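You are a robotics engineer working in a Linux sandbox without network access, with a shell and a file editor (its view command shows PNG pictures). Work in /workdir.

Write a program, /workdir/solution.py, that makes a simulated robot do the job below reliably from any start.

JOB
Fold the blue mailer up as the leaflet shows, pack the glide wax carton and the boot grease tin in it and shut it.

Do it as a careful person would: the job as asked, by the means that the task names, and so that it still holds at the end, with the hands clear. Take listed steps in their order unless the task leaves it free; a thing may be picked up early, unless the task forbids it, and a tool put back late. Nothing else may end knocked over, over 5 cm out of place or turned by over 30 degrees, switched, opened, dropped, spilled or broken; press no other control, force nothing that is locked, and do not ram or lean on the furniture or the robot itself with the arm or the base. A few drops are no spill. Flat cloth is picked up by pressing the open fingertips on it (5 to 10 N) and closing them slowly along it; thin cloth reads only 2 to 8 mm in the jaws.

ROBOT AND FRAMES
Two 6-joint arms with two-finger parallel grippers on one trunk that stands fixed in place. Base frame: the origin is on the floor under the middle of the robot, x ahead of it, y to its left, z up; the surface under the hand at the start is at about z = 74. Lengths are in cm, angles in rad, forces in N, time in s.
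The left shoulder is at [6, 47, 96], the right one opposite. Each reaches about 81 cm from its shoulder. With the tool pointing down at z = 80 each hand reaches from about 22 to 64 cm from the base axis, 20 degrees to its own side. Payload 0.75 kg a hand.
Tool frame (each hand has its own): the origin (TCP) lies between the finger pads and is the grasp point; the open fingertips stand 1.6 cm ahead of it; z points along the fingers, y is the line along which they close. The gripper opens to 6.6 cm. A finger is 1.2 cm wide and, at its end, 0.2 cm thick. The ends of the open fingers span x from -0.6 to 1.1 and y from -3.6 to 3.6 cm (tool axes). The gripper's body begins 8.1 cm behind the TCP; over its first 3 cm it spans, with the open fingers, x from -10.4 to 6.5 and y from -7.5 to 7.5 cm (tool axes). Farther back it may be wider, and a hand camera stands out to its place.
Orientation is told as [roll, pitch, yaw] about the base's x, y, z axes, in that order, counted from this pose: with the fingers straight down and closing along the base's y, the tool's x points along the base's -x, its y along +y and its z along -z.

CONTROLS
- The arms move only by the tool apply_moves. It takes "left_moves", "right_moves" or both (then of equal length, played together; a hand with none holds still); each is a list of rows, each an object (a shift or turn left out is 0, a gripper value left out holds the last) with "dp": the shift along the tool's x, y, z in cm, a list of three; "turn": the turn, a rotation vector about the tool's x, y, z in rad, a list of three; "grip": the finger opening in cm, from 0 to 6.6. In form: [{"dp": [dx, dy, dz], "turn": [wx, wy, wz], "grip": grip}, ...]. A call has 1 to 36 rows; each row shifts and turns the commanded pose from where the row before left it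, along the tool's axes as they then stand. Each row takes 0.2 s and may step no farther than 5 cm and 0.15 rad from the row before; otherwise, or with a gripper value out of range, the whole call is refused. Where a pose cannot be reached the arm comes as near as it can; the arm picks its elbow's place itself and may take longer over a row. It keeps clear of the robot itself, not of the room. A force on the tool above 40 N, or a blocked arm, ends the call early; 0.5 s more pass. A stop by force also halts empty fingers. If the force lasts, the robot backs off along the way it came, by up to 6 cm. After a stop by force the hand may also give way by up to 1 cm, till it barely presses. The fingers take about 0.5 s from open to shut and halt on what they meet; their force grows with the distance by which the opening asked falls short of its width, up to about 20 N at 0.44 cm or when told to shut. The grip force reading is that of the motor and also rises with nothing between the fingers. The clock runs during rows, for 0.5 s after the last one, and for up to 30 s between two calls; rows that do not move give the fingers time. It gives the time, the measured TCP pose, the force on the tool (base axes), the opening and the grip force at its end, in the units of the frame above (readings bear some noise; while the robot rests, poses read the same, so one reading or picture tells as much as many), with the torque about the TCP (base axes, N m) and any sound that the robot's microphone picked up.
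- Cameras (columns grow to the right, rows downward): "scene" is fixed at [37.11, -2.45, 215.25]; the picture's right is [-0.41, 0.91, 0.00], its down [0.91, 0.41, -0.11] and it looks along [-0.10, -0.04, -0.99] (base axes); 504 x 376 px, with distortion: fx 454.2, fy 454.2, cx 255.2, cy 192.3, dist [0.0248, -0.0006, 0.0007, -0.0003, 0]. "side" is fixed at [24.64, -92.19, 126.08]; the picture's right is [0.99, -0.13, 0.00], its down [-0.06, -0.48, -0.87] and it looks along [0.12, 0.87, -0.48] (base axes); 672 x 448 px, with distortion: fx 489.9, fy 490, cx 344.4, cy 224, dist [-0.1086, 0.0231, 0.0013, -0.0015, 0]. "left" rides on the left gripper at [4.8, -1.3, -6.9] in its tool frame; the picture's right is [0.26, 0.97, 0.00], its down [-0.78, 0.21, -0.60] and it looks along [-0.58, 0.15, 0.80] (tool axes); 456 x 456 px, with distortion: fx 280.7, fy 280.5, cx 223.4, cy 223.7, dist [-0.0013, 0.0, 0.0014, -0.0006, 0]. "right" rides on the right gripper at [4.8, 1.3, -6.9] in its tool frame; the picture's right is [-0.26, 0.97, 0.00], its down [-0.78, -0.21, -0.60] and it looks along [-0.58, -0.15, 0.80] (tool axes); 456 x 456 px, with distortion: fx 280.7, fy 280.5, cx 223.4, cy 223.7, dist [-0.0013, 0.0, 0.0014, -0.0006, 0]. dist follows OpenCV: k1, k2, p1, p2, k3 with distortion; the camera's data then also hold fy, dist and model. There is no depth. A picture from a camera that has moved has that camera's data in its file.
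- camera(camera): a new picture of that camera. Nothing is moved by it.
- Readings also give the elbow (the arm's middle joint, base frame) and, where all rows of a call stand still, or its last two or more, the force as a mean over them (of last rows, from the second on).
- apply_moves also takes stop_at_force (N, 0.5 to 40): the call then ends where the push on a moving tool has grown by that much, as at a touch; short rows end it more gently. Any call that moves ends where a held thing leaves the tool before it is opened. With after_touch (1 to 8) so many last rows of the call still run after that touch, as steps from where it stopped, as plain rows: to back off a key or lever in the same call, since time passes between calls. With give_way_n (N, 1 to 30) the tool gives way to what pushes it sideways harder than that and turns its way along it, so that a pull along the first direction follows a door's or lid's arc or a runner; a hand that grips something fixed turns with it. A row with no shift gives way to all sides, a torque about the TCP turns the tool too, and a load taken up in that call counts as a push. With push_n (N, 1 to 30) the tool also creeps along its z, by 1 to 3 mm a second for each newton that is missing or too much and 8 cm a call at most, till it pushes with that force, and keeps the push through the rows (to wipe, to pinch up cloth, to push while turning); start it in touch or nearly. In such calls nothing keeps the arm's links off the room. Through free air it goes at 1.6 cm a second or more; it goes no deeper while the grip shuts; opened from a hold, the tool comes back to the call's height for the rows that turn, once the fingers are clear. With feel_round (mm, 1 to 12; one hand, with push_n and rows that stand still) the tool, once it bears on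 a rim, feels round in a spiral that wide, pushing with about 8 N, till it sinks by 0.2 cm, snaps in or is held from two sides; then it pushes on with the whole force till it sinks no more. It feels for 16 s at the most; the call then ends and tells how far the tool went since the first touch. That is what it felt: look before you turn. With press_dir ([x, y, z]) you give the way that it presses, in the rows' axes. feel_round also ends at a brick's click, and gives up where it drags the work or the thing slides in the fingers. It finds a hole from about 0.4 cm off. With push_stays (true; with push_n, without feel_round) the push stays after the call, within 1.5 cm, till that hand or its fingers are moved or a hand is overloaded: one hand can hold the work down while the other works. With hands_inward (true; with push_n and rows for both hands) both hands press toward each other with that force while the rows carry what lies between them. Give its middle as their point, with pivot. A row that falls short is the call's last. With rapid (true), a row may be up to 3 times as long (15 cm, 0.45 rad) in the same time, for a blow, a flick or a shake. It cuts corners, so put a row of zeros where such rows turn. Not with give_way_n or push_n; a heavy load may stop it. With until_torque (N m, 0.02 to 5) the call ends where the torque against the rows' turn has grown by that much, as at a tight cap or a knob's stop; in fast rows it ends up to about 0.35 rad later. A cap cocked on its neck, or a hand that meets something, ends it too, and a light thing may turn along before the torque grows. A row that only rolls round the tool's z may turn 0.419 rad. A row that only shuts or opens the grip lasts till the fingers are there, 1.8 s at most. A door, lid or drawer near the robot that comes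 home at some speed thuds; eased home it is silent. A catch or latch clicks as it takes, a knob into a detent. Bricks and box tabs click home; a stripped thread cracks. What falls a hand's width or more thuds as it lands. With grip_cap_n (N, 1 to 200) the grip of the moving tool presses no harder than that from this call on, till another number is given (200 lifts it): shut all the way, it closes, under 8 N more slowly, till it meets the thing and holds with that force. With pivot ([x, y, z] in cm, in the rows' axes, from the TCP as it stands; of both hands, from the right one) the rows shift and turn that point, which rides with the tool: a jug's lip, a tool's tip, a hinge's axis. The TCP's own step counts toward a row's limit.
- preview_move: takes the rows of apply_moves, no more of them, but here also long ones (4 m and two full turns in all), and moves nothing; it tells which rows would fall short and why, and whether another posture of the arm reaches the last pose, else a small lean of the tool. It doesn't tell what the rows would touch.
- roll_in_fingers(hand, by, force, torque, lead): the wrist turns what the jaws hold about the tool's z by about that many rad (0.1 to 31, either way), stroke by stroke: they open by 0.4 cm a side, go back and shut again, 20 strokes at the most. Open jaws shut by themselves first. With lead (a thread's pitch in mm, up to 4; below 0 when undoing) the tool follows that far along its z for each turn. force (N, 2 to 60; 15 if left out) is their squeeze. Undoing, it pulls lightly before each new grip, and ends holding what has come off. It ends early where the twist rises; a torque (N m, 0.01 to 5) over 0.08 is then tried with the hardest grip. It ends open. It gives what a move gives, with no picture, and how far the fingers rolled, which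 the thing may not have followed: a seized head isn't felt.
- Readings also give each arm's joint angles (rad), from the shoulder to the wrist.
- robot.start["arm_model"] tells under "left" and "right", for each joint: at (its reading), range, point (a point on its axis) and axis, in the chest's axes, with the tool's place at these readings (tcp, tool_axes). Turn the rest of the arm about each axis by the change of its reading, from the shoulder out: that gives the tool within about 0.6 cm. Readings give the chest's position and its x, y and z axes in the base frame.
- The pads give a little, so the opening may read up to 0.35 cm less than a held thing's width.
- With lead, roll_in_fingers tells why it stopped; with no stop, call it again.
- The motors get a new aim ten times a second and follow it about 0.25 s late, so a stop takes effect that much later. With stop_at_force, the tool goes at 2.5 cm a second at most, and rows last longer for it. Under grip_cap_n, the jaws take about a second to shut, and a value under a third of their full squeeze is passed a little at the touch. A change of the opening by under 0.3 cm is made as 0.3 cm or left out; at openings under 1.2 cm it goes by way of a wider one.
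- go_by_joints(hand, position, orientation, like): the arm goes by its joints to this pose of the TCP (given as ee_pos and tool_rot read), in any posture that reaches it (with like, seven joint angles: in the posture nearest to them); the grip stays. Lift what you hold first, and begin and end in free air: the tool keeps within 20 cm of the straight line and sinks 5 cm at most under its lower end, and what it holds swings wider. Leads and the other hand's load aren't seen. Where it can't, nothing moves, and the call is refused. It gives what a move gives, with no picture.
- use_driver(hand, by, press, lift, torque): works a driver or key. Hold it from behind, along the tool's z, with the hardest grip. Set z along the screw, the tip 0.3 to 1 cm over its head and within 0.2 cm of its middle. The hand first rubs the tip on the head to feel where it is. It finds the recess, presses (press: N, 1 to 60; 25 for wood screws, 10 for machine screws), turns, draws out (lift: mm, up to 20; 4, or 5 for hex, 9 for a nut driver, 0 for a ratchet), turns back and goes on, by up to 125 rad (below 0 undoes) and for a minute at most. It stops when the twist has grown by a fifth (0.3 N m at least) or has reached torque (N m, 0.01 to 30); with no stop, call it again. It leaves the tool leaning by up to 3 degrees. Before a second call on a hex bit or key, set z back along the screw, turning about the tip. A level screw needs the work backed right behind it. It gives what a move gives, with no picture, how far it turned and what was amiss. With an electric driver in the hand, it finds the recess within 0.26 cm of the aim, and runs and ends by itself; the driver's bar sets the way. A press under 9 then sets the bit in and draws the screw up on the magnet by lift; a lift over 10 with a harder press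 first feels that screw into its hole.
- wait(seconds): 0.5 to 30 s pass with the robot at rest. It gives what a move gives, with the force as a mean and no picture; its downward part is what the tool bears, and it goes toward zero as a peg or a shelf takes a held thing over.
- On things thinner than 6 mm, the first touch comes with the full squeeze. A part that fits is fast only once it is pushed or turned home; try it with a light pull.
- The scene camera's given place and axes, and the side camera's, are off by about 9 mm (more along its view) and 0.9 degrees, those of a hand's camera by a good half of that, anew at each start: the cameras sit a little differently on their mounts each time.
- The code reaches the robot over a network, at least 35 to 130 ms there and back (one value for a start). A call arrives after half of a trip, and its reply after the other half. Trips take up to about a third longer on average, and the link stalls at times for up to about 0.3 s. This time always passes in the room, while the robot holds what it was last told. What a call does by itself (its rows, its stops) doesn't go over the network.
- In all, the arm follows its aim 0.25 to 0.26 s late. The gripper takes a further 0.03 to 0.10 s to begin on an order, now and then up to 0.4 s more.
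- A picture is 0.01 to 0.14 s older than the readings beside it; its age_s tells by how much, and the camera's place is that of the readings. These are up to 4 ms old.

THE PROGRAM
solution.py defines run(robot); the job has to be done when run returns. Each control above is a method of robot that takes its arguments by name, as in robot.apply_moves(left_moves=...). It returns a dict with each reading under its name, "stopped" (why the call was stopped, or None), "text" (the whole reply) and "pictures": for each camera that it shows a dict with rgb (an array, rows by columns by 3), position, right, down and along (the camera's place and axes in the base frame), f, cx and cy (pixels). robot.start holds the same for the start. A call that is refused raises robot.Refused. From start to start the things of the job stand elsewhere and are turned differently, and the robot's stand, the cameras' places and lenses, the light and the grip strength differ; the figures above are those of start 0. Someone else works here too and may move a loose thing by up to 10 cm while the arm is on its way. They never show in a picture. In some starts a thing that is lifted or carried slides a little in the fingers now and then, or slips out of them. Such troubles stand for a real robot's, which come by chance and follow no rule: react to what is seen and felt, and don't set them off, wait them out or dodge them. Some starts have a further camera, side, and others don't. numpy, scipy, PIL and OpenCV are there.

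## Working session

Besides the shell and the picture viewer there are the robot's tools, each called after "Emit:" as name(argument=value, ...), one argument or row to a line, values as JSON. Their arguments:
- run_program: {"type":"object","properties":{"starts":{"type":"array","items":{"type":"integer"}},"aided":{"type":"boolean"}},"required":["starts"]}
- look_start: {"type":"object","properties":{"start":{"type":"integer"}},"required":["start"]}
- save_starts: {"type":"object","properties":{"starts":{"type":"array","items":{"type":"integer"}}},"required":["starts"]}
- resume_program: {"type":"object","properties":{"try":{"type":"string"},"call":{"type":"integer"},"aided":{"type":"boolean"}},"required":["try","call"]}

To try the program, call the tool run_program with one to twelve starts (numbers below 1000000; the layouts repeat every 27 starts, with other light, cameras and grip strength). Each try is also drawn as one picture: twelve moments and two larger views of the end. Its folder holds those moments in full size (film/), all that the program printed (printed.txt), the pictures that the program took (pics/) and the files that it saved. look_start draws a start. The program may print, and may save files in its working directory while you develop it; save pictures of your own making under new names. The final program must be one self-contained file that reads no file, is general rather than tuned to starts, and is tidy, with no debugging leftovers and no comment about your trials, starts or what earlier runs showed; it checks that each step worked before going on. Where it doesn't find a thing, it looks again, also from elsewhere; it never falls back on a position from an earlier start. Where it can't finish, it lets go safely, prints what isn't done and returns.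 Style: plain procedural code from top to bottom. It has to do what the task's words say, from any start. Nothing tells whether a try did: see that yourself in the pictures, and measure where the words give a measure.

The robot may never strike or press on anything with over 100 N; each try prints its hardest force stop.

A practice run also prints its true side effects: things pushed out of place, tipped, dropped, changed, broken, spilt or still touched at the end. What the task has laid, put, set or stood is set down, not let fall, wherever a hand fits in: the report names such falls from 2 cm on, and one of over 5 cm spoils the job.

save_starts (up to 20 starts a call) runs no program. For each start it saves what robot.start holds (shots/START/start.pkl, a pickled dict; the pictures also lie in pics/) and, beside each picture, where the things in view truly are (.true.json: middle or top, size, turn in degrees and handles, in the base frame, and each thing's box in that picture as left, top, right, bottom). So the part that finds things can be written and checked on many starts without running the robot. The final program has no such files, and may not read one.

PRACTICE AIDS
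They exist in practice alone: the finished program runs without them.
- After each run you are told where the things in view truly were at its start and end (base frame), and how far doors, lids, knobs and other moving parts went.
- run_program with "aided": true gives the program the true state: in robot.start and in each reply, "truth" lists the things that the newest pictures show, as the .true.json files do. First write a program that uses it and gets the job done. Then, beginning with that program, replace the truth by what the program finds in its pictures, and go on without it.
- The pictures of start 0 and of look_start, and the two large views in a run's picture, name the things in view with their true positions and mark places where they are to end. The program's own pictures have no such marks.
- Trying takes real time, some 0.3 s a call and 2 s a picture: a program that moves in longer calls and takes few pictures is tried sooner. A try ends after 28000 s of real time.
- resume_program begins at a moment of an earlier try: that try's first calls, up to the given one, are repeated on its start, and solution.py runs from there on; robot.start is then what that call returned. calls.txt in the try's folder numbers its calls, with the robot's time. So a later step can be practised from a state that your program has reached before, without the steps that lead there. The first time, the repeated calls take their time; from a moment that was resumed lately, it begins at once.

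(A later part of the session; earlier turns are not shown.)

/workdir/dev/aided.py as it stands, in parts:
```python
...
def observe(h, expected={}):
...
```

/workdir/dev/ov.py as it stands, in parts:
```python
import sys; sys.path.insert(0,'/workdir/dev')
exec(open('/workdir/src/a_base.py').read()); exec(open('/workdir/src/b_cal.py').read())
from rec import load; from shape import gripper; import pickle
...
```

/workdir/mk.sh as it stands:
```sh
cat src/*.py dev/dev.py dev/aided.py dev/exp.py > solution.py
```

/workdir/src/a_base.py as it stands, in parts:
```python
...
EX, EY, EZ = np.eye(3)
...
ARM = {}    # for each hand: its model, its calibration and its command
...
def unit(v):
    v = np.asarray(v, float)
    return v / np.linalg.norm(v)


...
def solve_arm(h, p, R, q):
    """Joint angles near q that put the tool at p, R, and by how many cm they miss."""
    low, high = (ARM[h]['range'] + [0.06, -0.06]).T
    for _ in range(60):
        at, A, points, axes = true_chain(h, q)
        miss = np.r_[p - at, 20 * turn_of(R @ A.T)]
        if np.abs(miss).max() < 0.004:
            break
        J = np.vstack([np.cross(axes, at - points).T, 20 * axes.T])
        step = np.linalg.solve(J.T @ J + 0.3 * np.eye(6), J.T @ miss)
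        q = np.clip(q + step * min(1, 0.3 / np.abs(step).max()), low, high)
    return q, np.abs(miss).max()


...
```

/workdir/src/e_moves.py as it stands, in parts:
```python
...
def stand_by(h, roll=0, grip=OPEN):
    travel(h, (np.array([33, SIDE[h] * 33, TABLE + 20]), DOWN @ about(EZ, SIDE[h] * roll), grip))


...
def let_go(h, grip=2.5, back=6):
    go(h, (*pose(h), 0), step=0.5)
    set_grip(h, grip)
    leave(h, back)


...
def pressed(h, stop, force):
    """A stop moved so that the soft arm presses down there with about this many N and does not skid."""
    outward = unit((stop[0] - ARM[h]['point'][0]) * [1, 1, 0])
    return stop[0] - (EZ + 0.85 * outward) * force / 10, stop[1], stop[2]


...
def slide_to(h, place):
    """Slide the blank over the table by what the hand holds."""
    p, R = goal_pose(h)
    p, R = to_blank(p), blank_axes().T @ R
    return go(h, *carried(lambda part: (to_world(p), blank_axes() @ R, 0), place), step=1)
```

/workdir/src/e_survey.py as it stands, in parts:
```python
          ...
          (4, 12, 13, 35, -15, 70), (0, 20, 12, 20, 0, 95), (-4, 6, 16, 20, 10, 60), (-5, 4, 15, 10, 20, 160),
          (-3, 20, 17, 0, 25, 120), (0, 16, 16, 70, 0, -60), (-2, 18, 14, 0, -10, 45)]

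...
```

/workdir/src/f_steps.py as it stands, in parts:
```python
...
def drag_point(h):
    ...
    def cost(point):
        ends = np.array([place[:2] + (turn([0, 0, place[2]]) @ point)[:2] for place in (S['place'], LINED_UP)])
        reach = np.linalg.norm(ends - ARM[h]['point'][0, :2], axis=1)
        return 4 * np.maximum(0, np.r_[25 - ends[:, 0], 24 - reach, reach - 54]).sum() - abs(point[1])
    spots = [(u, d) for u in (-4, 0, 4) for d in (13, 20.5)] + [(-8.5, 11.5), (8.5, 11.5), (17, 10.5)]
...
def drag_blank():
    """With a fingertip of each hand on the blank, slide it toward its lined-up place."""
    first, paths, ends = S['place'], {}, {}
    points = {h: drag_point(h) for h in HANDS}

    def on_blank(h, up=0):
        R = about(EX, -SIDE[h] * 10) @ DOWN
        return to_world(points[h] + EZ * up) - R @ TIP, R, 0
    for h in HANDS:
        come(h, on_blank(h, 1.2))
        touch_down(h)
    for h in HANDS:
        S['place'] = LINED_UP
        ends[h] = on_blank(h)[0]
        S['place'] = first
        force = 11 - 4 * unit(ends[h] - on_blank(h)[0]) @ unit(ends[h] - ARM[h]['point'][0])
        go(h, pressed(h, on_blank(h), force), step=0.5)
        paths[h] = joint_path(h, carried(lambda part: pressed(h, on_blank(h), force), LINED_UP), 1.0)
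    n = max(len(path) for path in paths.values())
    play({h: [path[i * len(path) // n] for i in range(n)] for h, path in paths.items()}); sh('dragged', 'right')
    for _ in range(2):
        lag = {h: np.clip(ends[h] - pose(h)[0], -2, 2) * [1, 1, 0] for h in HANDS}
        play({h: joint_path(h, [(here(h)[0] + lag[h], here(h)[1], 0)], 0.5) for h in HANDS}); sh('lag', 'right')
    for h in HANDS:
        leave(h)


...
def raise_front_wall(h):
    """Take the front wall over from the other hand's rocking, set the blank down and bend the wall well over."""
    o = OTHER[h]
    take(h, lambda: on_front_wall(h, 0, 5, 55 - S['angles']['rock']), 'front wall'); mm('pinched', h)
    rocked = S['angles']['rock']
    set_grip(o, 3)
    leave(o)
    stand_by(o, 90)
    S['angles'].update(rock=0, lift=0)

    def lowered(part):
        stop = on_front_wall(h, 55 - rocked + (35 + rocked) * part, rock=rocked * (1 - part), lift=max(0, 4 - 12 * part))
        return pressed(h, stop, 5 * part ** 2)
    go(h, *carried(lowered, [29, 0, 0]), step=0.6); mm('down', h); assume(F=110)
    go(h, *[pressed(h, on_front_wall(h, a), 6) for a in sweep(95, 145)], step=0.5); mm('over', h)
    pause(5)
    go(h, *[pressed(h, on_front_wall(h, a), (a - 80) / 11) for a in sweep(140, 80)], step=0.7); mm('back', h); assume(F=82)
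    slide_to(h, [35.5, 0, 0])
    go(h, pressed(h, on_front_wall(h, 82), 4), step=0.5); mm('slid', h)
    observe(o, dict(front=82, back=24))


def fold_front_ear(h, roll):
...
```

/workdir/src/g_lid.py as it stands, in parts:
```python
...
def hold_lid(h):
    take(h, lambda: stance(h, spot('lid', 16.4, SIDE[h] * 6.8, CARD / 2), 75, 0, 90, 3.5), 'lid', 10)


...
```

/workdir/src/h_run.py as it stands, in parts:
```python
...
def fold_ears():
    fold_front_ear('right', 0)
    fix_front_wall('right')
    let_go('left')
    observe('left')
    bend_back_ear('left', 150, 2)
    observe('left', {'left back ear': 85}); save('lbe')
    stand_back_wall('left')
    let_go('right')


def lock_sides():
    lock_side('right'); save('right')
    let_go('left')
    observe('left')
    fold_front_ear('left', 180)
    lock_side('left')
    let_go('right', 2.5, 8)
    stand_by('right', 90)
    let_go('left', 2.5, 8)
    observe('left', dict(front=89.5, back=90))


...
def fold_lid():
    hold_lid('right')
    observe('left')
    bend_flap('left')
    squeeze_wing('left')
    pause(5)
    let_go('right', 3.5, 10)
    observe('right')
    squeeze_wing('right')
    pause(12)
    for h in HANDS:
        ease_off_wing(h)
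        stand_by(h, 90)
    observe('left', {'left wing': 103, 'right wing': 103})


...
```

```bash
cd /workdir && grep -v near runs/049_start24/log.txt | sed -n '/== raise_walls/,$p' | grep -v "^[0-9]* SAVED" | sed -E 's/ (lbe|lfe|llw|rlw|rbe|rfe|low|lwt|liw|F|B|L|T)=-?[0-2]\??//g; s/ e \[[^]]*\]//' | cut -c1-150 | awk 'NR>6' | grep -E "wall|down|rock|over|slid|obs|cap|press|note|firm|in |eased|STOP|112" | cut -c1-135
```

```text
198 obs r M[28.4,-2.9],10 rbe=83
211 obs r M[28.4,-2.9],10 rbe=83
218 wall t39 [5.46,-9.08,3.42] F [1,0,4] 0.2 M[28.4,-2.9],10 B=63 rbe=90 
220 down t7 [7.23,-9.02,3.08] F [-6,-8,2] 0.2 M[28.4,-2.9],10 B=31 rbe=90 
227 obs l M[28.5,-2.6],99 rbe=84
234 rocked t-14 [9.39,-8.98,4.9] F [-9,-9,1] 0.2 M[30,0.6],0,t388 rbe=88 
238 obs l M[30,0.6],0,t388 rbe=88
249 down t1 [-5.39,5.12,4.85] F [-6,11,15] 0.24 M[29.5,0.4],-18 F=86 rbe=83 
250 over t-54 [-1.67,5.28,3.21] F [-6,6,13] 0.24 M[29.5,0.5],0740 lfe=-5 rbe=83 rfe=-5 
254 slid t9 [-6.27,4.88,4.72] F [-6,6,10] 0.24 M[35.6,0.2],04 F=81 rbe=83 
258 obs r M[35.6,0.2],04 F=81 rbe=83
272 obs r M[36.3,0.6],34 F=81 rbe=83 rfe=95
287 obs l M[36.2,0.5],34 F=81 rbe=83 rfe=94
304 obs l M[36.3,0.4],24 F=82 lbe=81 rbe=83 rfe=94
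313 wall t31 [1.9,9.17,2.36] F [0,-1,4] 0.2 M[36.3,0.4],2 B=72 F=82 lbe=88 rbe=83 rfe=94 
323 obs l M[36.4,0.3],2 B=34 F=82 lbe=84 rbe=83 rfe=94
332 wall t32 [1.88,8.62,2.6] F [-3,1,13] 0.22 M[36.4,0.2],1 B=83 F=82 lbe=93 rbe=83 rfe=94 
342 obs l M[36.6,0.1],0 B=40 F=82 lbe=84 rbe=83 rfe=94
351 wall t31 [1.75,8.92,1.8] F [-2,-1,10] 0.2 M[36.6,0],0 B=88 F=82 lbe=91 rbe=83 rfe=94 
359 obs r M[36.7,0],0 B=89 F=82 lbe=90 rbe=83 rfe=94
377 obs r M[37,0.1],1 B=89 F=82 lbe=89 rbe=85 rfe=94 row=88?
390 in [-1.26,-9.15,1.09] F [7,12,0] 0.92 M[36.9,0.5],-1 B=90 F=82 lbe=91 rbe=90 rfe=90 riw=109 row=90 rwt=71 
393 cap11 [-0.78,-8.89,0.99] F [-6,-9,2] 0.86 M[37.1,0.4],0 B=90 F=83 lbe=90 rbe=90 rfe=90 riw=109 row=90 rwt=71 
394 press14 [-0.78,-8.88,0.92] F [7,10,14] 0.88 M[37.1,0.4],0 B=90 F=83 lbe=90 rbe=90 rfe=90 riw=107 row=90 rwt=74 
395 press20 [-0.86,-8.85,0.7] F [8,10,16] 0.88 M[37.1,0.4],0 B=90 F=83 lbe=90 rbe=90 rfe=90 riw=102 row=90 rwt=78 
396   note None ['heard: click,click']
396 press26 [-1.09,-9.08,0.3] F [8,13,17] 0.9 M[36.9,0.1],0 B=90 F=87 lbe=89 rbe=90 rfe=90 riw=100 row=90 rwt=80 
402 firm [-1.06,-8.87,1.28] F [7,12,0] 0.84 M[37,0.4],0 B=91 F=88 lbe=90 rbe=90 rfe=90 riw=99 row=90 rwt=81 
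410 obs l M[37.1,0.1],0 B=90 F=88 lbe=84 rbe=90 rfe=90 riw=99 row=90 rwt=81
424 obs l M[37.2,-0.3],1 B=90 F=89 lbe=84 lfe=89 rbe=90 rfe=90 riw=99 row=90 rwt=81
428 obs l M[37.2,-0.3],0 B=90 F=89 lbe=84 lfe=89 rbe=90 rfe=90 riw=99 row=90 rwt=81
446 obs l M[37.5,0.3],0,t1 B=90 F=89 lbe=90? lfe=89 low=89? rbe=90 rfe=90 riw=97 row=90 rwt=83
461 in [-1.03,9.16,1.54] F [7,-9,-8] 0.9 M[37.4,0],0,t1 B=90 F=89 lbe=90 lfe=9008 low=90 lwt=72 rbe=90 rfe=90 riw=97 row=90 rwt=83 
464 cap11 [-0.79,8.62,1.63] F [-7,8,3] 0.88 M[37.6,-0.1],-1,t1 B=90 F=89 lbe=90 lfe=9008 low=90 lwt=72 rbe=90 rfe=90 riw=97 row=90 rwt=
465 press14 [-1.18,8.8,0.94] F [4,-7,9] 0.86 M[37.2,0.1],0,t1 B=90 F=89 lbe=90 lfe=9005 low=90 lwt=76 rbe=90 rfe=90 riw=98 row=90 rwt=8
466 press20 [-1.19,8.9,0.84] F [5,-10,13] 0.88 M[37.2,0.1],0,t1 B=90 F=89 lbe=90 lfe=9000 low=90 lwt=80 rbe=90 rfe=90 riw=98 row=90 rwt
467   note None ['heard: click,click']
467 press26 [-1.2,8.8,0.78] F [8,-11,14] 0.9 M[37.2,0.1],0,t1 B=90 F=89 lbe=90 lfe=9000 low=90 lwt=80 rbe=90 rfe=90 riw=98 row=90 rwt=8
474 firm [-1.14,8.91,1.4] F [7,-14,-7] 0.84 M[37,0.2],0 B=90 F=89 lbe=90 lfe=90 liw=99 low=90 lwt=82 rbe=90 rfe=90 riw=97 row=90 rwt=83
487 obs l M[37.4,0.4],0 B=90? F=89? lbe=90 lfe=90 liw=97 low=90 lwt=82 rbe=90? rfe=90 riw=97? row=90 rwt=82
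512 down [0.84,3.29,1.15] F [0,-1,4] 4.11 M[37.4,0.4],0 B=90 F=89 lbe=90 lfe=90 liw=97 low=90 lwt=82 rbe=90 rfe=90 riw=97 row=90 rwt=82
519 obs l M[37.4,0.5],-1 B=90? F=89? lbe=90 lfe=90 liw=97 low=90 lwt=82 rbe=90? rfe=90 riw=97? row=90 rwt=82
550 down [0.63,-2.98,1] F [-7,-11,8] 5.06 M[37.4,0.5],-1 B=90 F=89 lbe=90 lfe=90? liw=97 low=90 lwt=82 rbe=90 rfe=90 riw=97 row=90 rwt=
557 obs r M[37.3,0.4],0 B=90? F=89? lbe=90 lfe=90 liw=97 low=90 lwt=82 rbe=90 rfe=90 riw=97 row=90 rwt=82
569 obs l M[37.2,0.4],-1 B=90 F=89 lbe=90? lfe=90? liw=97? low=90? lwt=82 rbe=90 rfe=90 riw=97 row=90 rwt=82
576 112 [2.26,5.16,16.07] F [-7,4,6] 0.2 M[37.4,0.3],-1 B=90 F=89?10 lbe=90? lfe=90? liw=97 low=90? lwt=82 rbe=90 rfe=90 riw=97 row=90 
585 obs l M[37.3,0.4],-1 B=90 F=90 T=56 lbe=90? lfe=90? liw=97? low=90? lwt=82 rbe=90 rfe=90 riw=97 row=90 rwt=82
603 obs r M[37.4,0.1],0 B=90 F=90 T=56 lbe=90 lfe=90 liw=9772 low=90 lwt=82 rbe=90? rfe=90? riw=97? row=90? rwt=82
624 obs l M[37.9,0.3],0 B=90? F=90? T=56 lbe=90 lfe=90 liw=9703 low=90 lwt=82 rbe=90? rfe=90 riw=97?04 row=90 rwt=82
```

```bash
cd /workdir && python3 - <<'E'
def sub(p,a,b):
    s=open(p).read(); assert a in s,(p,a); open(p,'w').write(s.replace(a,b))
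sub('src/e_moves.py',"""    outward = unit((stop[0] - ARM[h]['point'][0]) * [1, 1, 0])
    return stop[0] - (EZ + 0.85 * outward) * force / 10, stop[1], stop[2]
""","""    reach = (stop[0] - ARM[h]['point'][0]) * [1, 1, 0]
    give = min(1, reach @ reach / 47 ** 2) / 10
    return stop[0] - (EZ + 0.85 * unit(reach)) * force * give, stop[1], stop[2]
""")
sub('src/a_base.py',"""    return q, np.abs(miss).max()
""","""    return q, np.abs(np.r_[miss[:3], miss[3:] @ R * [1, 1, 0.25]]).max()
""")
sub('src/a_base.py',"and by how many cm they miss.","and by how many cm they miss (a wrong roll counts little).")
sub('src/f_steps.py',"""        return 4 * np.maximum(0, np.r_[25 - ends[:, 0], 24 - reach, reach - 54]).sum() - abs(point[1])""",
"""        return np.maximum(0, np.r_[6 * (25 - ends[:, 0]), 33 - reach, 4 * (reach - 54)]).sum() - abs(point[1])""")
sub('src/f_steps.py',"force = 11 - 4 * unit","force = 10 - 4 * unit")
sub('src/f_steps.py',"slide_to(h, [35.5, 0, 0])","slide_to(h, [33.5, 0, -0.12])")
sub('src/e_survey.py',"(0, 16, 16, 70, 0, -60)","(3, 16, 17, 65, 0, -60)")
sub('src/h_run.py',"""    let_go('left')
    observe('left')
    fold_front_ear('left', 180)
""","""    let_go('left')
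    slide_to('right', [35, 0, 0.1])
    observe('left')
    fold_front_ear('left', 180)
""")
sub('src/h_run.py',"""    stand_by('right', 90)
    let_go('left', 2.5, 8)
""","""    stand_by('right', 90)
    slide_to('left', [33.5, 0, 0.06])
    let_go('left', 2.5, 8)
""")
sub('src/h_run.py',"""    hold_lid('right')
""","""    hold_lid('right')
    slide_to('right', [33, 0, 0.08])
""")
E
./mk.sh; python3 dev/fake.py start 13 2>&1 | cut -c1-110 | sed -n '/SAVED raise_walls/,$p' | grep -E "=-|==|TROUBLE|wrist|ok" | tr '\n' '|'; for k in $(seq 0 26); do LAST=2 python3 dev/fake.py start $k 2>&1 | grep -E "TROUBLE|Error|plate=-" | sed "s/^/$k /" | head -3; done
```

```text
189 == fold_ears|265 == lock_sides|275   wrist 0.13|277   wrist 0.13|287   wrist 0.25|290   wrist 0.23|291   wrist 0.17|330   wrist 0.18|332   wrist 0.18|346   wrist 0.21|369 == pack_things|401 == fold_lid|426   near lrail/left wing=-0.6 lcam/left wing=0.6|440   near rrail/right wing=-0.6 rcam/right wing=0.6|455 == shut_mailer|459   near lrail/flap=-0.2|460   near lrail/flap=-0.1|dry run ok|
```

Emit:
run_program(
  starts=[0,2,10,15,18,25],
  aided=true,
)

```text
start 0: the program ran to its end; ended at 1041 s after 579 calls; force stops 0; side effects: coach tin is still touched; picture: runs/050_start0/film.png
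truly, at the start (base frame, cm): blue mailer middle [32.4, -14.9, 74.1], turned -85.0 degrees; glide wax carton middle [29.8, 22.1, 74.9], turned -142.0 degrees; blue mailer inside top [32.8, -14.8, 74.3], turned -85.0 degrees; boot grease tin middle [33.0, -44.3, 74.9], turned -34.0 degrees; blue mailer right inner wall middle [34.1, -34.2, 74.1], turned to 0.0 degrees (shut 90.0, open 0.0); blue mailer left wall top middle [31.1, 1.1, 74.1], turned to 0.0 degrees (shut 90.0, open 0.0); blue mailer left inner wall middle [30.8, 4.5, 74.1], turned to 0.0 degrees (shut 90.0, open 0.0); blue mailer right wall top middle [33.8, -30.8, 74.1], turned to 0.0 degrees (shut 90.0, open 0.0); blue mailer left outer wall middle [31.4, -2.4, 74.1], turned to -0.0 degrees (shut 90.0, open 0.0); blue mailer left back ear middle [40.1, -2.7, 74.1], turned to 0.0 degrees (shut 90.0, open 0.0); blue mailer right outer wall middle [33.5, -27.3, 74.1], turned to -0.0 degrees (shut 90.0, open 0.0); blue mailer right back ear middle [42.1, -25.6, 74.1], turned to 0.0 degrees (shut 90.0, open 0.0); blue mailer left front ear middle [22.8, -4.2, 74.1], turned to -0.0 degrees (shut 90.0, open 0.0); blue mailer left lid wing middle [48.9, -2.9, 74.1], turned to 0.0 degrees (shut 90.0, open 0.0); blue mailer right front ear middle [24.8, -27.1, 74.1], turned to -0.0 degrees (shut 90.0, open 0.0); blue mailer back wall middle [41.2, -14.1, 74.1], turned to -0.0 degrees (shut 90.0, open 0.0)
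truly, at the end (base frame, cm): blue mailer middle [35.8, -19.4, 74.1], turned -64.0 degrees; glide wax carton middle [34.9, 3.7, 74.9], turned -171.0 degrees; blue mailer inside top [36.2, -19.2, 74.3], turned -64.0 degrees; boot grease tin middle [42.8, -32.8, 76.8], turned -32.0 degrees; blue mailer right outer wall middle [39.9, -27.8, 77.3], turned to 89.6 degrees (shut 90.0, open 0.0); blue mailer right inner wall middle [39.6, -27.1, 77.5], turned to 99.4 degrees (shut 90.0, open 0.0); blue mailer right wall top middle [39.8, -27.5, 80.5], turned to 79.8 degrees (shut 90.0, open 0.0); blue mailer right front ear middle [36.8, -28.9, 77.3], turned to 89.5 degrees (shut 90.0, open 0.0); blue mailer right lid wing middle [45.7, -26.3, 86.0], turned to 0.0 degrees (shut 90.0, open 0.0); blue mailer front wall middle [30.6, -21.9, 77.3], turned to 87.9 degrees (shut 90.0, open 0.0); blue mailer back wall middle [41.0, -16.9, 77.3], turned to 88.7 degrees (shut 90.0, open 0.0); blue mailer lid middle [41.1, -16.8, 85.9], turned to 0.6 degrees (shut 90.0, open 0.0); blue mailer tuck flap middle [41.2, -16.8, 94.2], turned to 0.4 degrees (shut 90.0, open 0.0); blue mailer left back ear middle [34.6, -9.0, 77.2], turned to 69.1 degrees (shut 90.0, open 0.0); blue mailer left front ear middle [27.5, -11.4, 77.2], turned to 42.2 degrees (shut 90.0, open 0.0); blue mailer left lid wing middle [36.5, -7.4, 86.0], turned to 1.4 degrees (shut 90.0, open 0.0)
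truly, parts that move: blue mailer right inner wall turns from 90 (shut) to 0 (open) degrees: 0 at the start, -2 to 106.9 on the way, 99.4 at the end; blue mailer left wall top turns from 90 (shut) to 0 (open) degrees: 0 at the start, 0 to 75.2 on the way, 36.6 at the end; blue mailer left inner wall turns from 90 (shut) to 0 (open) degrees: 0 at the start, -5.5 to 5 on the way, 0.5 at the end; blue mailer right wall top turns from 90 (shut) to 0 (open) degrees: 0 at the start, -1.1 to 93.4 on the way, 79.8 at the end; blue mailer left outer wall turns from 90 (shut) to 0 (open) degrees: -0 at the start, -0 to 18.8 on the way, 4.4 at the end; blue mailer left back ear turns from 90 (shut) to 0 (open) degrees: 0 at the start, 0 to 139.4 on the way, 69.1 at the end; blue mailer right outer wall turns from 90 (shut) to 0 (open) degrees: -0 at the start, -0.2 to 90.4 on the way, 89.6 at the end; blue mailer right back ear turns from 90 (shut) to 0 (open) degrees: 0 at the start, 0 to 150.1 on the way, 89.5 at the end
TROUBLE the right hand cannot reach [ 36.9 -22.3  84.2]

start 2: the program ran to its end; ended at 377 s after 244 calls; force stops 0; side effects: coach mailer is still touched; picture: runs/050_start2/film.png
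truly, at the start (base frame, cm): blue mailer middle [34.1, 10.9, 74.1], turned -52.0 degrees; glide wax carton middle [34.7, 43.2, 74.9], turned 89.0 degrees; blue mailer inside top [34.4, 11.2, 74.3], turned -52.0 degrees; boot grease tin middle [52.0, -23.3, 74.9], turned -71.0 degrees; blue mailer left lid wing middle [41.3, 30.0, 74.1], turned to 0.0 degrees (shut 90.0, open 0.0); blue mailer right front ear middle [34.5, -3.5, 74.1], turned to -0.0 degrees (shut 90.0, open 0.0); blue mailer left back ear middle [33.8, 25.3, 74.1], turned to 0.0 degrees (shut 90.0, open 0.0); blue mailer lid middle [47.8, 21.8, 74.1], turned to -0.0 degrees (shut 90.0, open 0.0); blue mailer tuck flap middle [54.3, 26.9, 74.1], turned to -0.0 degrees (shut 90.0, open 0.0); blue mailer right wall top middle [44.0, -1.6, 74.1], turned to 0.0 degrees (shut 90.0, open 0.0); blue mailer right outer wall middle [41.9, 1.1, 74.1], turned to -0.0 degrees (shut 90.0, open 0.0); blue mailer right inner wall middle [46.2, -4.3, 74.1], turned to 0.0 degrees (shut 90.0, open 0.0); blue mailer back wall middle [41.0, 16.4, 74.1], turned to -0.0 degrees (shut 90.0, open 0.0); blue mailer front wall middle [27.2, 5.5, 74.1], turned to 0.0 degrees (shut 90.0, open 0.0); blue mailer left outer wall middle [26.3, 20.7, 74.1], turned to -0.0 degrees (shut 90.0, open 0.0); blue mailer left wall top middle [24.2, 23.5, 74.1], turned to 0.0 degrees (shut 90.0, open 0.0)
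truly, at the end (base frame, cm): blue mailer middle [29.9, -2.5, 74.1], turned -74.0 degrees; glide wax carton middle [44.8, 42.9, 74.9], turned 158.0 degrees; blue mailer inside top [30.3, -2.3, 74.3], turned -74.0 degrees; boot grease tin middle [50.5, -28.6, 74.9], turned -71.0 degrees; blue mailer left outer wall middle [26.5, 9.6, 74.2], turned to 0.0 degrees (shut 90.0, open 0.0); blue mailer back wall middle [38.4, -0.1, 74.2], turned to 0.0 degrees (shut 90.0, open 0.0); blue mailer front wall middle [21.4, -4.8, 74.2], turned to 0.0 degrees (shut 90.0, open 0.0); blue mailer left back ear middle [35.1, 10.9, 74.2], turned to 0.0 degrees (shut 90.0, open 0.0); blue mailer left front ear middle [18.5, 6.3, 74.2], turned to 0.0 degrees (shut 90.0, open 0.0); blue mailer left wall top middle [25.6, 12.9, 74.2], turned to -0.0 degrees (shut 90.0, open 0.0); blue mailer left inner wall middle [24.7, 16.2, 74.2], turned to 0.0 degrees (shut 90.0, open 0.0); blue mailer right back ear middle [40.7, -9.1, 76.6], turned to 82.2 degrees (shut 90.0, open 0.0); blue mailer right outer wall middle [33.2, -14.5, 74.2], turned to 0.0 degrees (shut 90.0, open 0.0); blue mailer lid middle [46.7, 2.2, 74.2], turned to -0.0 degrees (shut 90.0, open 0.0); blue mailer left lid wing middle [43.9, 12.4, 74.2], turned to 0.0 degrees (shut 90.0, open 0.0); blue mailer right front ear middle [24.6, -15.9, 74.2], turned to 0.0 degrees (shut 90.0, open 0.0)
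truly, parts that move: blue mailer left lid wing turns from 90 (shut) to 0 (open) degrees: 0 at the start, 0 to 0 on the way, 0 at the end; blue mailer right front ear turns from 90 (shut) to 0 (open) degrees: -0 at the start, -0 to -0 on the way, 0 at the end; blue mailer left back ear turns from 90 (shut) to 0 (open) degrees: 0 at the start, 0 to 0 on the way, 0 at the end; blue mailer lid turns from 90 (shut) to 0 (open) degrees: -0 at the start, -0 to -0 on the way, -0 at the end; blue mailer tuck flap turns from 90 (shut) to 0 (open) degrees: -0 at the start, -0 to -0 on the way, -0 at the end; blue mailer right wall top turns from 90 (shut) to 0 (open) degrees: 0 at the start, -0.1 to 0 on the way, -0 at the end; blue mailer right outer wall turns from 90 (shut) to 0 (open) degrees: -0 at the start, -0 to -0 on the way, 0 at the end; blue mailer right inner wall turns from 90 (shut) to 0 (open) degrees: 0 at the start, 0 to 0.1 on the way, 0 at the end
TROUBLE the right hand cannot reach [44.3 -9.7 87. ]

start 10: the program ran to its end; ended at 1484 s after 786 calls; force stops 2, the hardest at 42 N; side effects: none; picture: runs/050_start10/film.png
truly, at the start (base frame, cm): blue mailer middle [34.5, -5.7, 74.1], turned -129.0 degrees; glide wax carton middle [37.7, 24.1, 74.9], turned -14.0 degrees; blue mailer inside top [34.8, -6.0, 74.3], turned -129.0 degrees; boot grease tin middle [42.3, -40.3, 74.9], turned 41.0 degrees; blue mailer right back ear middle [33.9, -20.1, 74.1], turned to 0.0 degrees (shut 90.0, open 0.0); blue mailer right lid wing middle [41.4, -24.9, 74.1], turned to 0.0 degrees (shut 90.0, open 0.0); blue mailer front wall middle [27.6, -0.2, 74.1], turned to 0.0 degrees (shut 90.0, open 0.0); blue mailer right wall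 top middle [24.4, -18.2, 74.1], turned to 0.0 degrees (shut 90.0, open 0.0); blue mailer left front ear middle [35.0, 8.6, 74.1], turned to -0.0 degrees (shut 90.0, open 0.0); blue mailer right inner wall middle [22.2, -20.8, 74.1], turned to 0.0 degrees (shut 90.0, open 0.0); blue mailer right outer wall middle [26.6, -15.4, 74.1], turned to -0.0 degrees (shut 90.0, open 0.0); blue mailer left outer wall middle [42.3, 4.0, 74.1], turned to -0.0 degrees (shut 90.0, open 0.0); blue mailer back wall middle [41.3, -11.3, 74.1], turned to -0.0 degrees (shut 90.0, open 0.0); blue mailer right front ear middle [20.5, -9.2, 74.1], turned to -0.0 degrees (shut 90.0, open 0.0); blue mailer lid middle [48.0, -16.8, 74.1], turned to -0.0 degrees (shut 90.0, open 0.0); blue mailer left wall top middle [44.5, 6.7, 74.1], turned to 0.0 degrees (shut 90.0, open 0.0)
truly, at the end (base frame, cm): blue mailer middle [35.3, 0.3, 74.1], turned -87.0 degrees; glide wax carton middle [34.7, 3.6, 75.2], turned 6.0 degrees; blue mailer inside top [35.7, 0.3, 74.3], turned -87.0 degrees; boot grease tin middle [34.9, -2.4, 75.2], turned 17.0 degrees; blue mailer left wall top middle [34.9, 9.3, 80.5], turned to 84.0 degrees (shut 90.0, open 0.0); blue mailer left outer wall middle [34.9, 9.6, 77.3], turned to 89.6 degrees (shut 90.0, open 0.0); blue mailer left inner wall middle [34.9, 8.9, 77.4], turned to 95.3 degrees (shut 90.0, open 0.0); blue mailer left front ear middle [31.7, 9.1, 77.2], turned to 89.5 degrees (shut 90.0, open 0.0); blue mailer left back ear middle [38.0, 9.4, 77.1], turned to 89.5 degrees (shut 90.0, open 0.0); blue mailer left lid wing middle [35.1, 7.9, 78.0], turned to 103.2 degrees (shut 90.0, open 0.0); blue mailer right wall top middle [35.8, -8.7, 80.5], turned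 to 80.1 degrees (shut 90.0, open 0.0); blue mailer lid middle [35.4, 0.3, 80.2], turned to 91.4 degrees (shut 90.0, open 0.0); blue mailer right outer wall middle [35.8, -9.1, 77.3], turned to 89.6 degrees (shut 90.0, open 0.0); blue mailer right front ear middle [32.6, -8.9, 77.2], turned to 89.5 degrees (shut 90.0, open 0.0); blue mailer right inner wall middle [35.8, -8.4, 77.5], turned to 99.1 degrees (shut 90.0, open 0.0); blue mailer right back ear middle [38.9, -8.6, 77.1], turned to 89.5 degrees (shut 90.0, open 0.0)
truly, parts that move: blue mailer right back ear turns from 90 (shut) to 0 (open) degrees: 0 at the start, 0 to 147.2 on the way, 89.5 at the end; blue mailer right lid wing turns from 90 (shut) to 0 (open) degrees: 0 at the start, 0 to 172 on the way, 103.2 at the end; blue mailer front wall turns from 90 (shut) to 0 (open) degrees: 0 at the start, 0 to 141.2 on the way, 89.4 at the end; blue mailer right wall top turns from 90 (shut) to 0 (open) degrees: 0 at the start, -4.5 to 86.7 on the way, 80.1 at the end; blue mailer left front ear turns from 90 (shut) to 0 (open) degrees: -0 at the start, -9.8 to 148.6 on the way, 89.5 at the end; blue mailer right inner wall turns from 90 (shut) to 0 (open) degrees: 0 at the start, -5.7 to 107 on the way, 99.1 at the end; blue mailer right outer wall turns from 90 (shut) to 0 (open) degrees: -0 at the start, -0 to 90.4 on the way, 89.6 at the end; blue mailer left outer wall turns from 90 (shut) to 0 (open) degrees: -0 at the start, -0 to 90.4 on the way, 89.6 at the end

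start 15: the program ran to its end; ended at 601 s after 363 calls; force stops 0; side effects: coach mailer is still touched; coach mailer back is still touched; picture: runs/050_start15/film.png
truly, at the start (base frame, cm): blue mailer middle [23.9, -11.8, 74.1], turned -87.0 degrees; glide wax carton middle [37.9, 14.7, 74.9], turned 82.0 degrees; blue mailer inside top [24.3, -11.8, 74.3], turned -87.0 degrees; boot grease tin middle [36.0, -32.2, 74.9], turned 59.0 degrees; blue mailer left back ear middle [32.0, 0.1, 74.1], turned to 0.0 degrees (shut 90.0, open 0.0); blue mailer right lid wing middle [41.9, -21.5, 74.1], turned to 0.0 degrees (shut 90.0, open 0.0); blue mailer left lid wing middle [40.9, -0.5, 74.1], turned to 0.0 degrees (shut 90.0, open 0.0); blue mailer right back ear middle [33.1, -22.9, 74.1], turned to 0.0 degrees (shut 90.0, open 0.0); blue mailer right inner wall middle [24.8, -31.2, 74.1], turned to 0.0 degrees (shut 90.0, open 0.0); blue mailer left wall top middle [23.1, 4.1, 74.1], turned to 0.0 degrees (shut 90.0, open 0.0); blue mailer left outer wall middle [23.3, 0.6, 74.1], turned to -0.0 degrees (shut 90.0, open 0.0); blue mailer left inner wall middle [23.0, 7.5, 74.1], turned to 0.0 degrees (shut 90.0, open 0.0); blue mailer right wall top middle [24.7, -27.8, 74.1], turned to 0.0 degrees (shut 90.0, open 0.0); blue mailer right outer wall middle [24.5, -24.3, 74.1], turned to -0.0 degrees (shut 90.0, open 0.0); blue mailer back wall middle [32.7, -11.4, 74.1], turned to -0.0 degrees (shut 90.0, open 0.0); blue mailer lid middle [41.3, -11.0, 74.1], turned to -0.0 degrees (shut 90.0, open 0.0)
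truly, at the end (base frame, cm): blue mailer middle [24.2, -3.2, 74.1], turned -94.0 degrees; glide wax carton middle [43.9, 28.7, 74.9], turned 157.0 degrees; blue mailer inside top [24.6, -3.2, 74.3], turned -94.0 degrees; boot grease tin middle [44.0, -32.1, 74.9], turned 59.0 degrees; blue mailer back wall middle [33.0, -3.8, 74.1], turned to -0.0 degrees (shut 90.0, open 0.0); blue mailer left back ear middle [33.7, 7.7, 74.2], turned to 0.0 degrees (shut 90.0, open 0.0); blue mailer left outer wall middle [25.1, 9.3, 74.2], turned to 0.0 degrees (shut 90.0, open 0.0); blue mailer lid middle [41.7, -4.4, 74.1], turned to 0.0 degrees (shut 90.0, open 0.0); blue mailer left wall top middle [25.4, 12.8, 74.2], turned to -0.0 degrees (shut 90.0, open 0.0); blue mailer left lid wing middle [42.4, 6.1, 74.2], turned to 0.0 degrees (shut 90.0, open 0.0); blue mailer front wall middle [15.5, -2.6, 74.2], turned to 0.0 degrees (shut 90.0, open 0.0); blue mailer right back ear middle [32.1, -15.2, 74.2], turned to 0.0 degrees (shut 90.0, open 0.0); blue mailer left front ear middle [16.4, 8.9, 74.2], turned to 0.0 degrees (shut 90.0, open 0.0); blue mailer right outer wall middle [23.4, -15.6, 74.2], turned to 0.0 degrees (shut 90.0, open 0.0); blue mailer left inner wall middle [25.6, 16.2, 74.2], turned to 0.0 degrees (shut 90.0, open 0.0); blue mailer right lid wing middle [41.0, -14.9, 74.2], turned to 0.0 degrees (shut 90.0, open 0.0)
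truly, parts that move: blue mailer left back ear turns from 90 (shut) to 0 (open) degrees: 0 at the start, 0 to 0 on the way, 0 at the end; blue mailer right lid wing turns from 90 (shut) to 0 (open) degrees: 0 at the start, 0 to 0 on the way, 0 at the end; blue mailer left lid wing turns from 90 (shut) to 0 (open) degrees: 0 at the start, 0 to 0 on the way, 0 at the end; blue mailer right back ear turns from 90 (shut) to 0 (open) degrees: 0 at the start, -0.1 to 8.4 on the way, 0 at the end; blue mailer right inner wall turns from 90 (shut) to 0 (open) degrees: 0 at the start, 0 to 0.1 on the way, 0.1 at the end; blue mailer left wall top turns from 90 (shut) to 0 (open) degrees: 0 at the start, -0.1 to 0 on the way, -0 at the end; blue mailer left outer wall turns from 90 (shut) to 0 (open) degrees: -0 at the start, -0 to 0.1 on the way, 0 at the end; blue mailer left inner wall turns from 90 (shut) to 0 (open) degrees: 0 at the start, -0.1 to 0.1 on the way, 0 at the end
TROUBLE the back ear does not lift

start 18: the program ran to its end; ended at 1508 s after 800 calls; force stops 0; side effects: none; picture: runs/050_start18/film.png
truly, at the start (base frame, cm): blue mailer middle [30.6, 2.2, 74.1], turned -129.0 degrees; glide wax carton middle [27.4, 43.1, 74.9], turned 94.0 degrees; blue mailer inside top [30.9, 2.0, 74.3], turned -129.0 degrees; boot grease tin middle [49.5, -26.9, 74.9], turned 142.0 degrees; blue mailer right lid wing middle [37.6, -17.0, 74.1], turned to 0.0 degrees (shut 90.0, open 0.0); blue mailer lid middle [44.2, -8.7, 74.1], turned to -0.0 degrees (shut 90.0, open 0.0); blue mailer right back ear middle [30.1, -12.2, 74.1], turned to 0.0 degrees (shut 90.0, open 0.0); blue mailer tuck flap middle [50.6, -13.9, 74.1],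 turned to -0.0 degrees (shut 90.0, open 0.0); blue mailer back wall middle [37.5, -3.3, 74.1], turned to -0.0 degrees (shut 90.0, open 0.0); blue mailer left front ear middle [31.0, 16.6, 74.1], turned to -0.0 degrees (shut 90.0, open 0.0); blue mailer left inner wall middle [42.8, 17.3, 74.1], turned to 0.0 degrees (shut 90.0, open 0.0); blue mailer left wall top middle [40.6, 14.7, 74.1], turned to 0.0 degrees (shut 90.0, open 0.0); blue mailer left outer wall middle [38.4, 11.9, 74.1], turned to -0.0 degrees (shut 90.0, open 0.0); blue mailer right outer wall middle [22.8, -7.5, 74.1], turned to -0.0 degrees (shut 90.0, open 0.0); blue mailer left lid wing middle [50.8, -0.6, 74.1], turned to 0.0 degrees (shut 90.0, open 0.0); blue mailer right wall top middle [20.6, -10.3, 74.1], turned to 0.0 degrees (shut 90.0, open 0.0)
truly, at the end (base frame, cm): blue mailer middle [36.3, 0.5, 74.1], turned -87.0 degrees; glide wax carton middle [35.4, 3.6, 75.2], turned -174.0 degrees; blue mailer inside top [36.7, 0.5, 74.3], turned -87.0 degrees; boot grease tin middle [35.2, -2.3, 75.2], turned -65.0 degrees; blue mailer left wall top middle [35.9, 9.5, 80.5], turned to 84.1 degrees (shut 90.0, open 0.0); blue mailer left outer wall middle [35.8, 9.8, 77.3], turned to 89.6 degrees (shut 90.0, open 0.0); blue mailer left inner wall middle [35.9, 9.1, 77.4], turned to 95.2 degrees (shut 90.0, open 0.0); blue mailer left front ear middle [32.7, 9.3, 77.2], turned to 89.5 degrees (shut 90.0, open 0.0); blue mailer left back ear middle [38.9, 9.6, 77.1], turned to 89.5 degrees (shut 90.0, open 0.0); blue mailer left lid wing middle [36.0, 8.2, 78.0], turned to 103.2 degrees (shut 90.0, open 0.0); blue mailer right wall top middle [36.7, -8.5, 80.5], turned to 81.4 degrees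 (shut 90.0, open 0.0); blue mailer lid middle [36.4, 0.5, 80.2], turned to 91.5 degrees (shut 90.0, open 0.0); blue mailer right outer wall middle [36.8, -8.8, 77.3], turned to 89.6 degrees (shut 90.0, open 0.0); blue mailer right front ear middle [33.6, -8.7, 77.2], turned to 89.5 degrees (shut 90.0, open 0.0); blue mailer right inner wall middle [36.7, -8.1, 77.5], turned to 97.9 degrees (shut 90.0, open 0.0); blue mailer right back ear middle [39.8, -8.4, 77.1], turned to 89.5 degrees (shut 90.0, open 0.0)
truly, parts that move: blue mailer right lid wing turns from 90 (shut) to 0 (open) degrees: 0 at the start, 0 to 172 on the way, 103.2 at the end; blue mailer lid turns from 90 (shut) to 0 (open) degrees: -0 at the start, -1.1 to 91.5 on the way, 91.5 at the end; blue mailer right back ear turns from 90 (shut) to 0 (open) degrees: 0 at the start, 0 to 146.9 on the way, 89.5 at the end; blue mailer tuck flap turns from 90 (shut) to 0 (open) degrees: -0 at the start, -0.3 to 115.2 on the way, 88.1 at the end; blue mailer back wall turns from 90 (shut) to 0 (open) degrees: -0 at the start, -0 to 91.2 on the way, 90.9 at the end; blue mailer left front ear turns from 90 (shut) to 0 (open) degrees: -0 at the start, -9 to 148.1 on the way, 89.5 at the end; blue mailer left inner wall turns from 90 (shut) to 0 (open) degrees: 0 at the start, -5.1 to 99 on the way, 95.2 at the end; blue mailer left wall top turns from 90 (shut) to 0 (open) degrees: 0 at the start, -4 to 99.5 on the way, 84.1 at the end

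start 25: the program ran to its end; ended at 1194 s after 664 calls; force stops 4, the hardest at 40 N; side effects: glide wax carton was let fall 4 cm into its place; boot grease tin was let fall 3 cm into its place; picture: runs/050_start25/film.png
truly, at the start (base frame, cm): blue mailer middle [22.3, -3.2, 74.1], turned -86.0 degrees; glide wax carton middle [33.2, 25.3, 74.9], turned 154.0 degrees; blue mailer inside top [22.7, -3.2, 74.3], turned -86.0 degrees; boot grease tin middle [31.9, -40.8, 74.9], turned 40.0 degrees; blue mailer left back ear middle [30.1, 8.9, 74.1], turned to 0.0 degrees (shut 90.0, open 0.0); blue mailer left lid wing middle [39.0, 8.5, 74.1], turned to 0.0 degrees (shut 90.0, open 0.0); blue mailer back wall middle [31.1, -2.6, 74.1], turned to -0.0 degrees (shut 90.0, open 0.0); blue mailer lid middle [39.7, -2.0, 74.1], turned to -0.0 degrees (shut 90.0, open 0.0); blue mailer left outer wall middle [21.4, 9.3, 74.1], turned to -0.0 degrees (shut 90.0, open 0.0); blue mailer right back ear middle [31.7, -14.1, 74.1], turned to 0.0 degrees (shut 90.0, open 0.0); blue mailer left wall top middle [21.2, 12.7, 74.1], turned to 0.0 degrees (shut 90.0, open 0.0); blue mailer right inner wall middle [23.6, -22.6, 74.1], turned to 0.0 degrees (shut 90.0, open 0.0); blue mailer right wall top middle [23.4, -19.2, 74.1], turned to 0.0 degrees (shut 90.0, open 0.0); blue mailer left inner wall middle [20.9, 16.2, 74.1], turned to 0.0 degrees (shut 90.0, open 0.0); blue mailer tuck flap middle [47.9, -1.4, 74.1], turned to -0.0 degrees (shut 90.0, open 0.0); blue mailer right lid wing middle [40.4, -12.5, 74.1], turned to 0.0 degrees (shut 90.0, open 0.0)
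truly, at the end (base frame, cm): blue mailer middle [31.2, 3.6, 74.1], turned -85.0 degrees; glide wax carton middle [30.7, 6.3, 76.4], turned 0.0 degrees; blue mailer inside top [31.6, 3.6, 74.3], turned -85.0 degrees; boot grease tin middle [32.1, 0.9, 76.8], turned 10.0 degrees; blue mailer right wall top middle [32.2, -9.6, 79.4], turned to 40.8 degrees (shut 90.0, open 0.0); blue mailer left wall top middle [30.1, 16.8, 79.4], turned to 43.7 degrees (shut 90.0, open 0.0); blue mailer right inner wall middle [32.0, -6.7, 80.8], turned to 68.7 degrees (shut 90.0, open 0.0); blue mailer left inner wall middle [30.4, 13.9, 80.8], turned to 65.6 degrees (shut 90.0, open 0.0); blue mailer right outer wall middle [32.1, -7.7, 76.6], turned to 51.4 degrees (shut 90.0, open 0.0); blue mailer left outer wall middle [30.3, 14.9, 76.6], turned to 50.6 degrees (shut 90.0, open 0.0); blue mailer right front ear middle [28.3, -5.7, 77.5], turned to 89.4 degrees (shut 90.0, open 0.0); blue mailer left front ear middle [26.9, 12.2, 77.5], turned to 91.5 degrees (shut 90.0, open 0.0); blue mailer left back ear middle [37.1, 13.5, 77.9], turned to 79.9 degrees (shut 90.0, open 0.0); blue mailer right back ear middle [38.5, -5.1, 77.9], turned to 85.3 degrees (shut 90.0, open 0.0); blue mailer left lid wing middle [45.6, 15.3, 81.0], turned to 0.9 degrees (shut 90.0, open 0.0); blue mailer right lid wing middle [47.3, -5.7, 80.9], turned to -1.5 degrees (shut 90.0, open 0.0)
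truly, parts that move: blue mailer left back ear turns from 90 (shut) to 0 (open) degrees: 0 at the start, 0 to 142.9 on the way, 79.9 at the end; blue mailer left lid wing turns from 90 (shut) to 0 (open) degrees: 0 at the start, 0 to 1.4 on the way, 0.9 at the end; blue mailer back wall turns from 90 (shut) to 0 (open) degrees: -0 at the start, -0 to 90.7 on the way, 35.6 at the end; blue mailer lid turns from 90 (shut) to 0 (open) degrees: -0 at the start, -1.1 to 3.7 on the way, -1.1 at the end; blue mailer left outer wall turns from 90 (shut) to 0 (open) degrees: -0 at the start, -0 to 91.2 on the way, 50.6 at the end; blue mailer right back ear turns from 90 (shut) to 0 (open) degrees: 0 at the start, 0 to 149.3 on the way, 85.3 at the end; blue mailer left wall top turns from 90 (shut) to 0 (open) degrees: 0 at the start, -5.8 to 81.3 on the way, 43.7 at the end; blue mailer right inner wall turns from 90 (shut) to 0 (open) degrees: 0 at the start, -4.8 to 115.4 on the way, 68.7 at the end
TROUBLE the right hand cannot get hold of the lid
```

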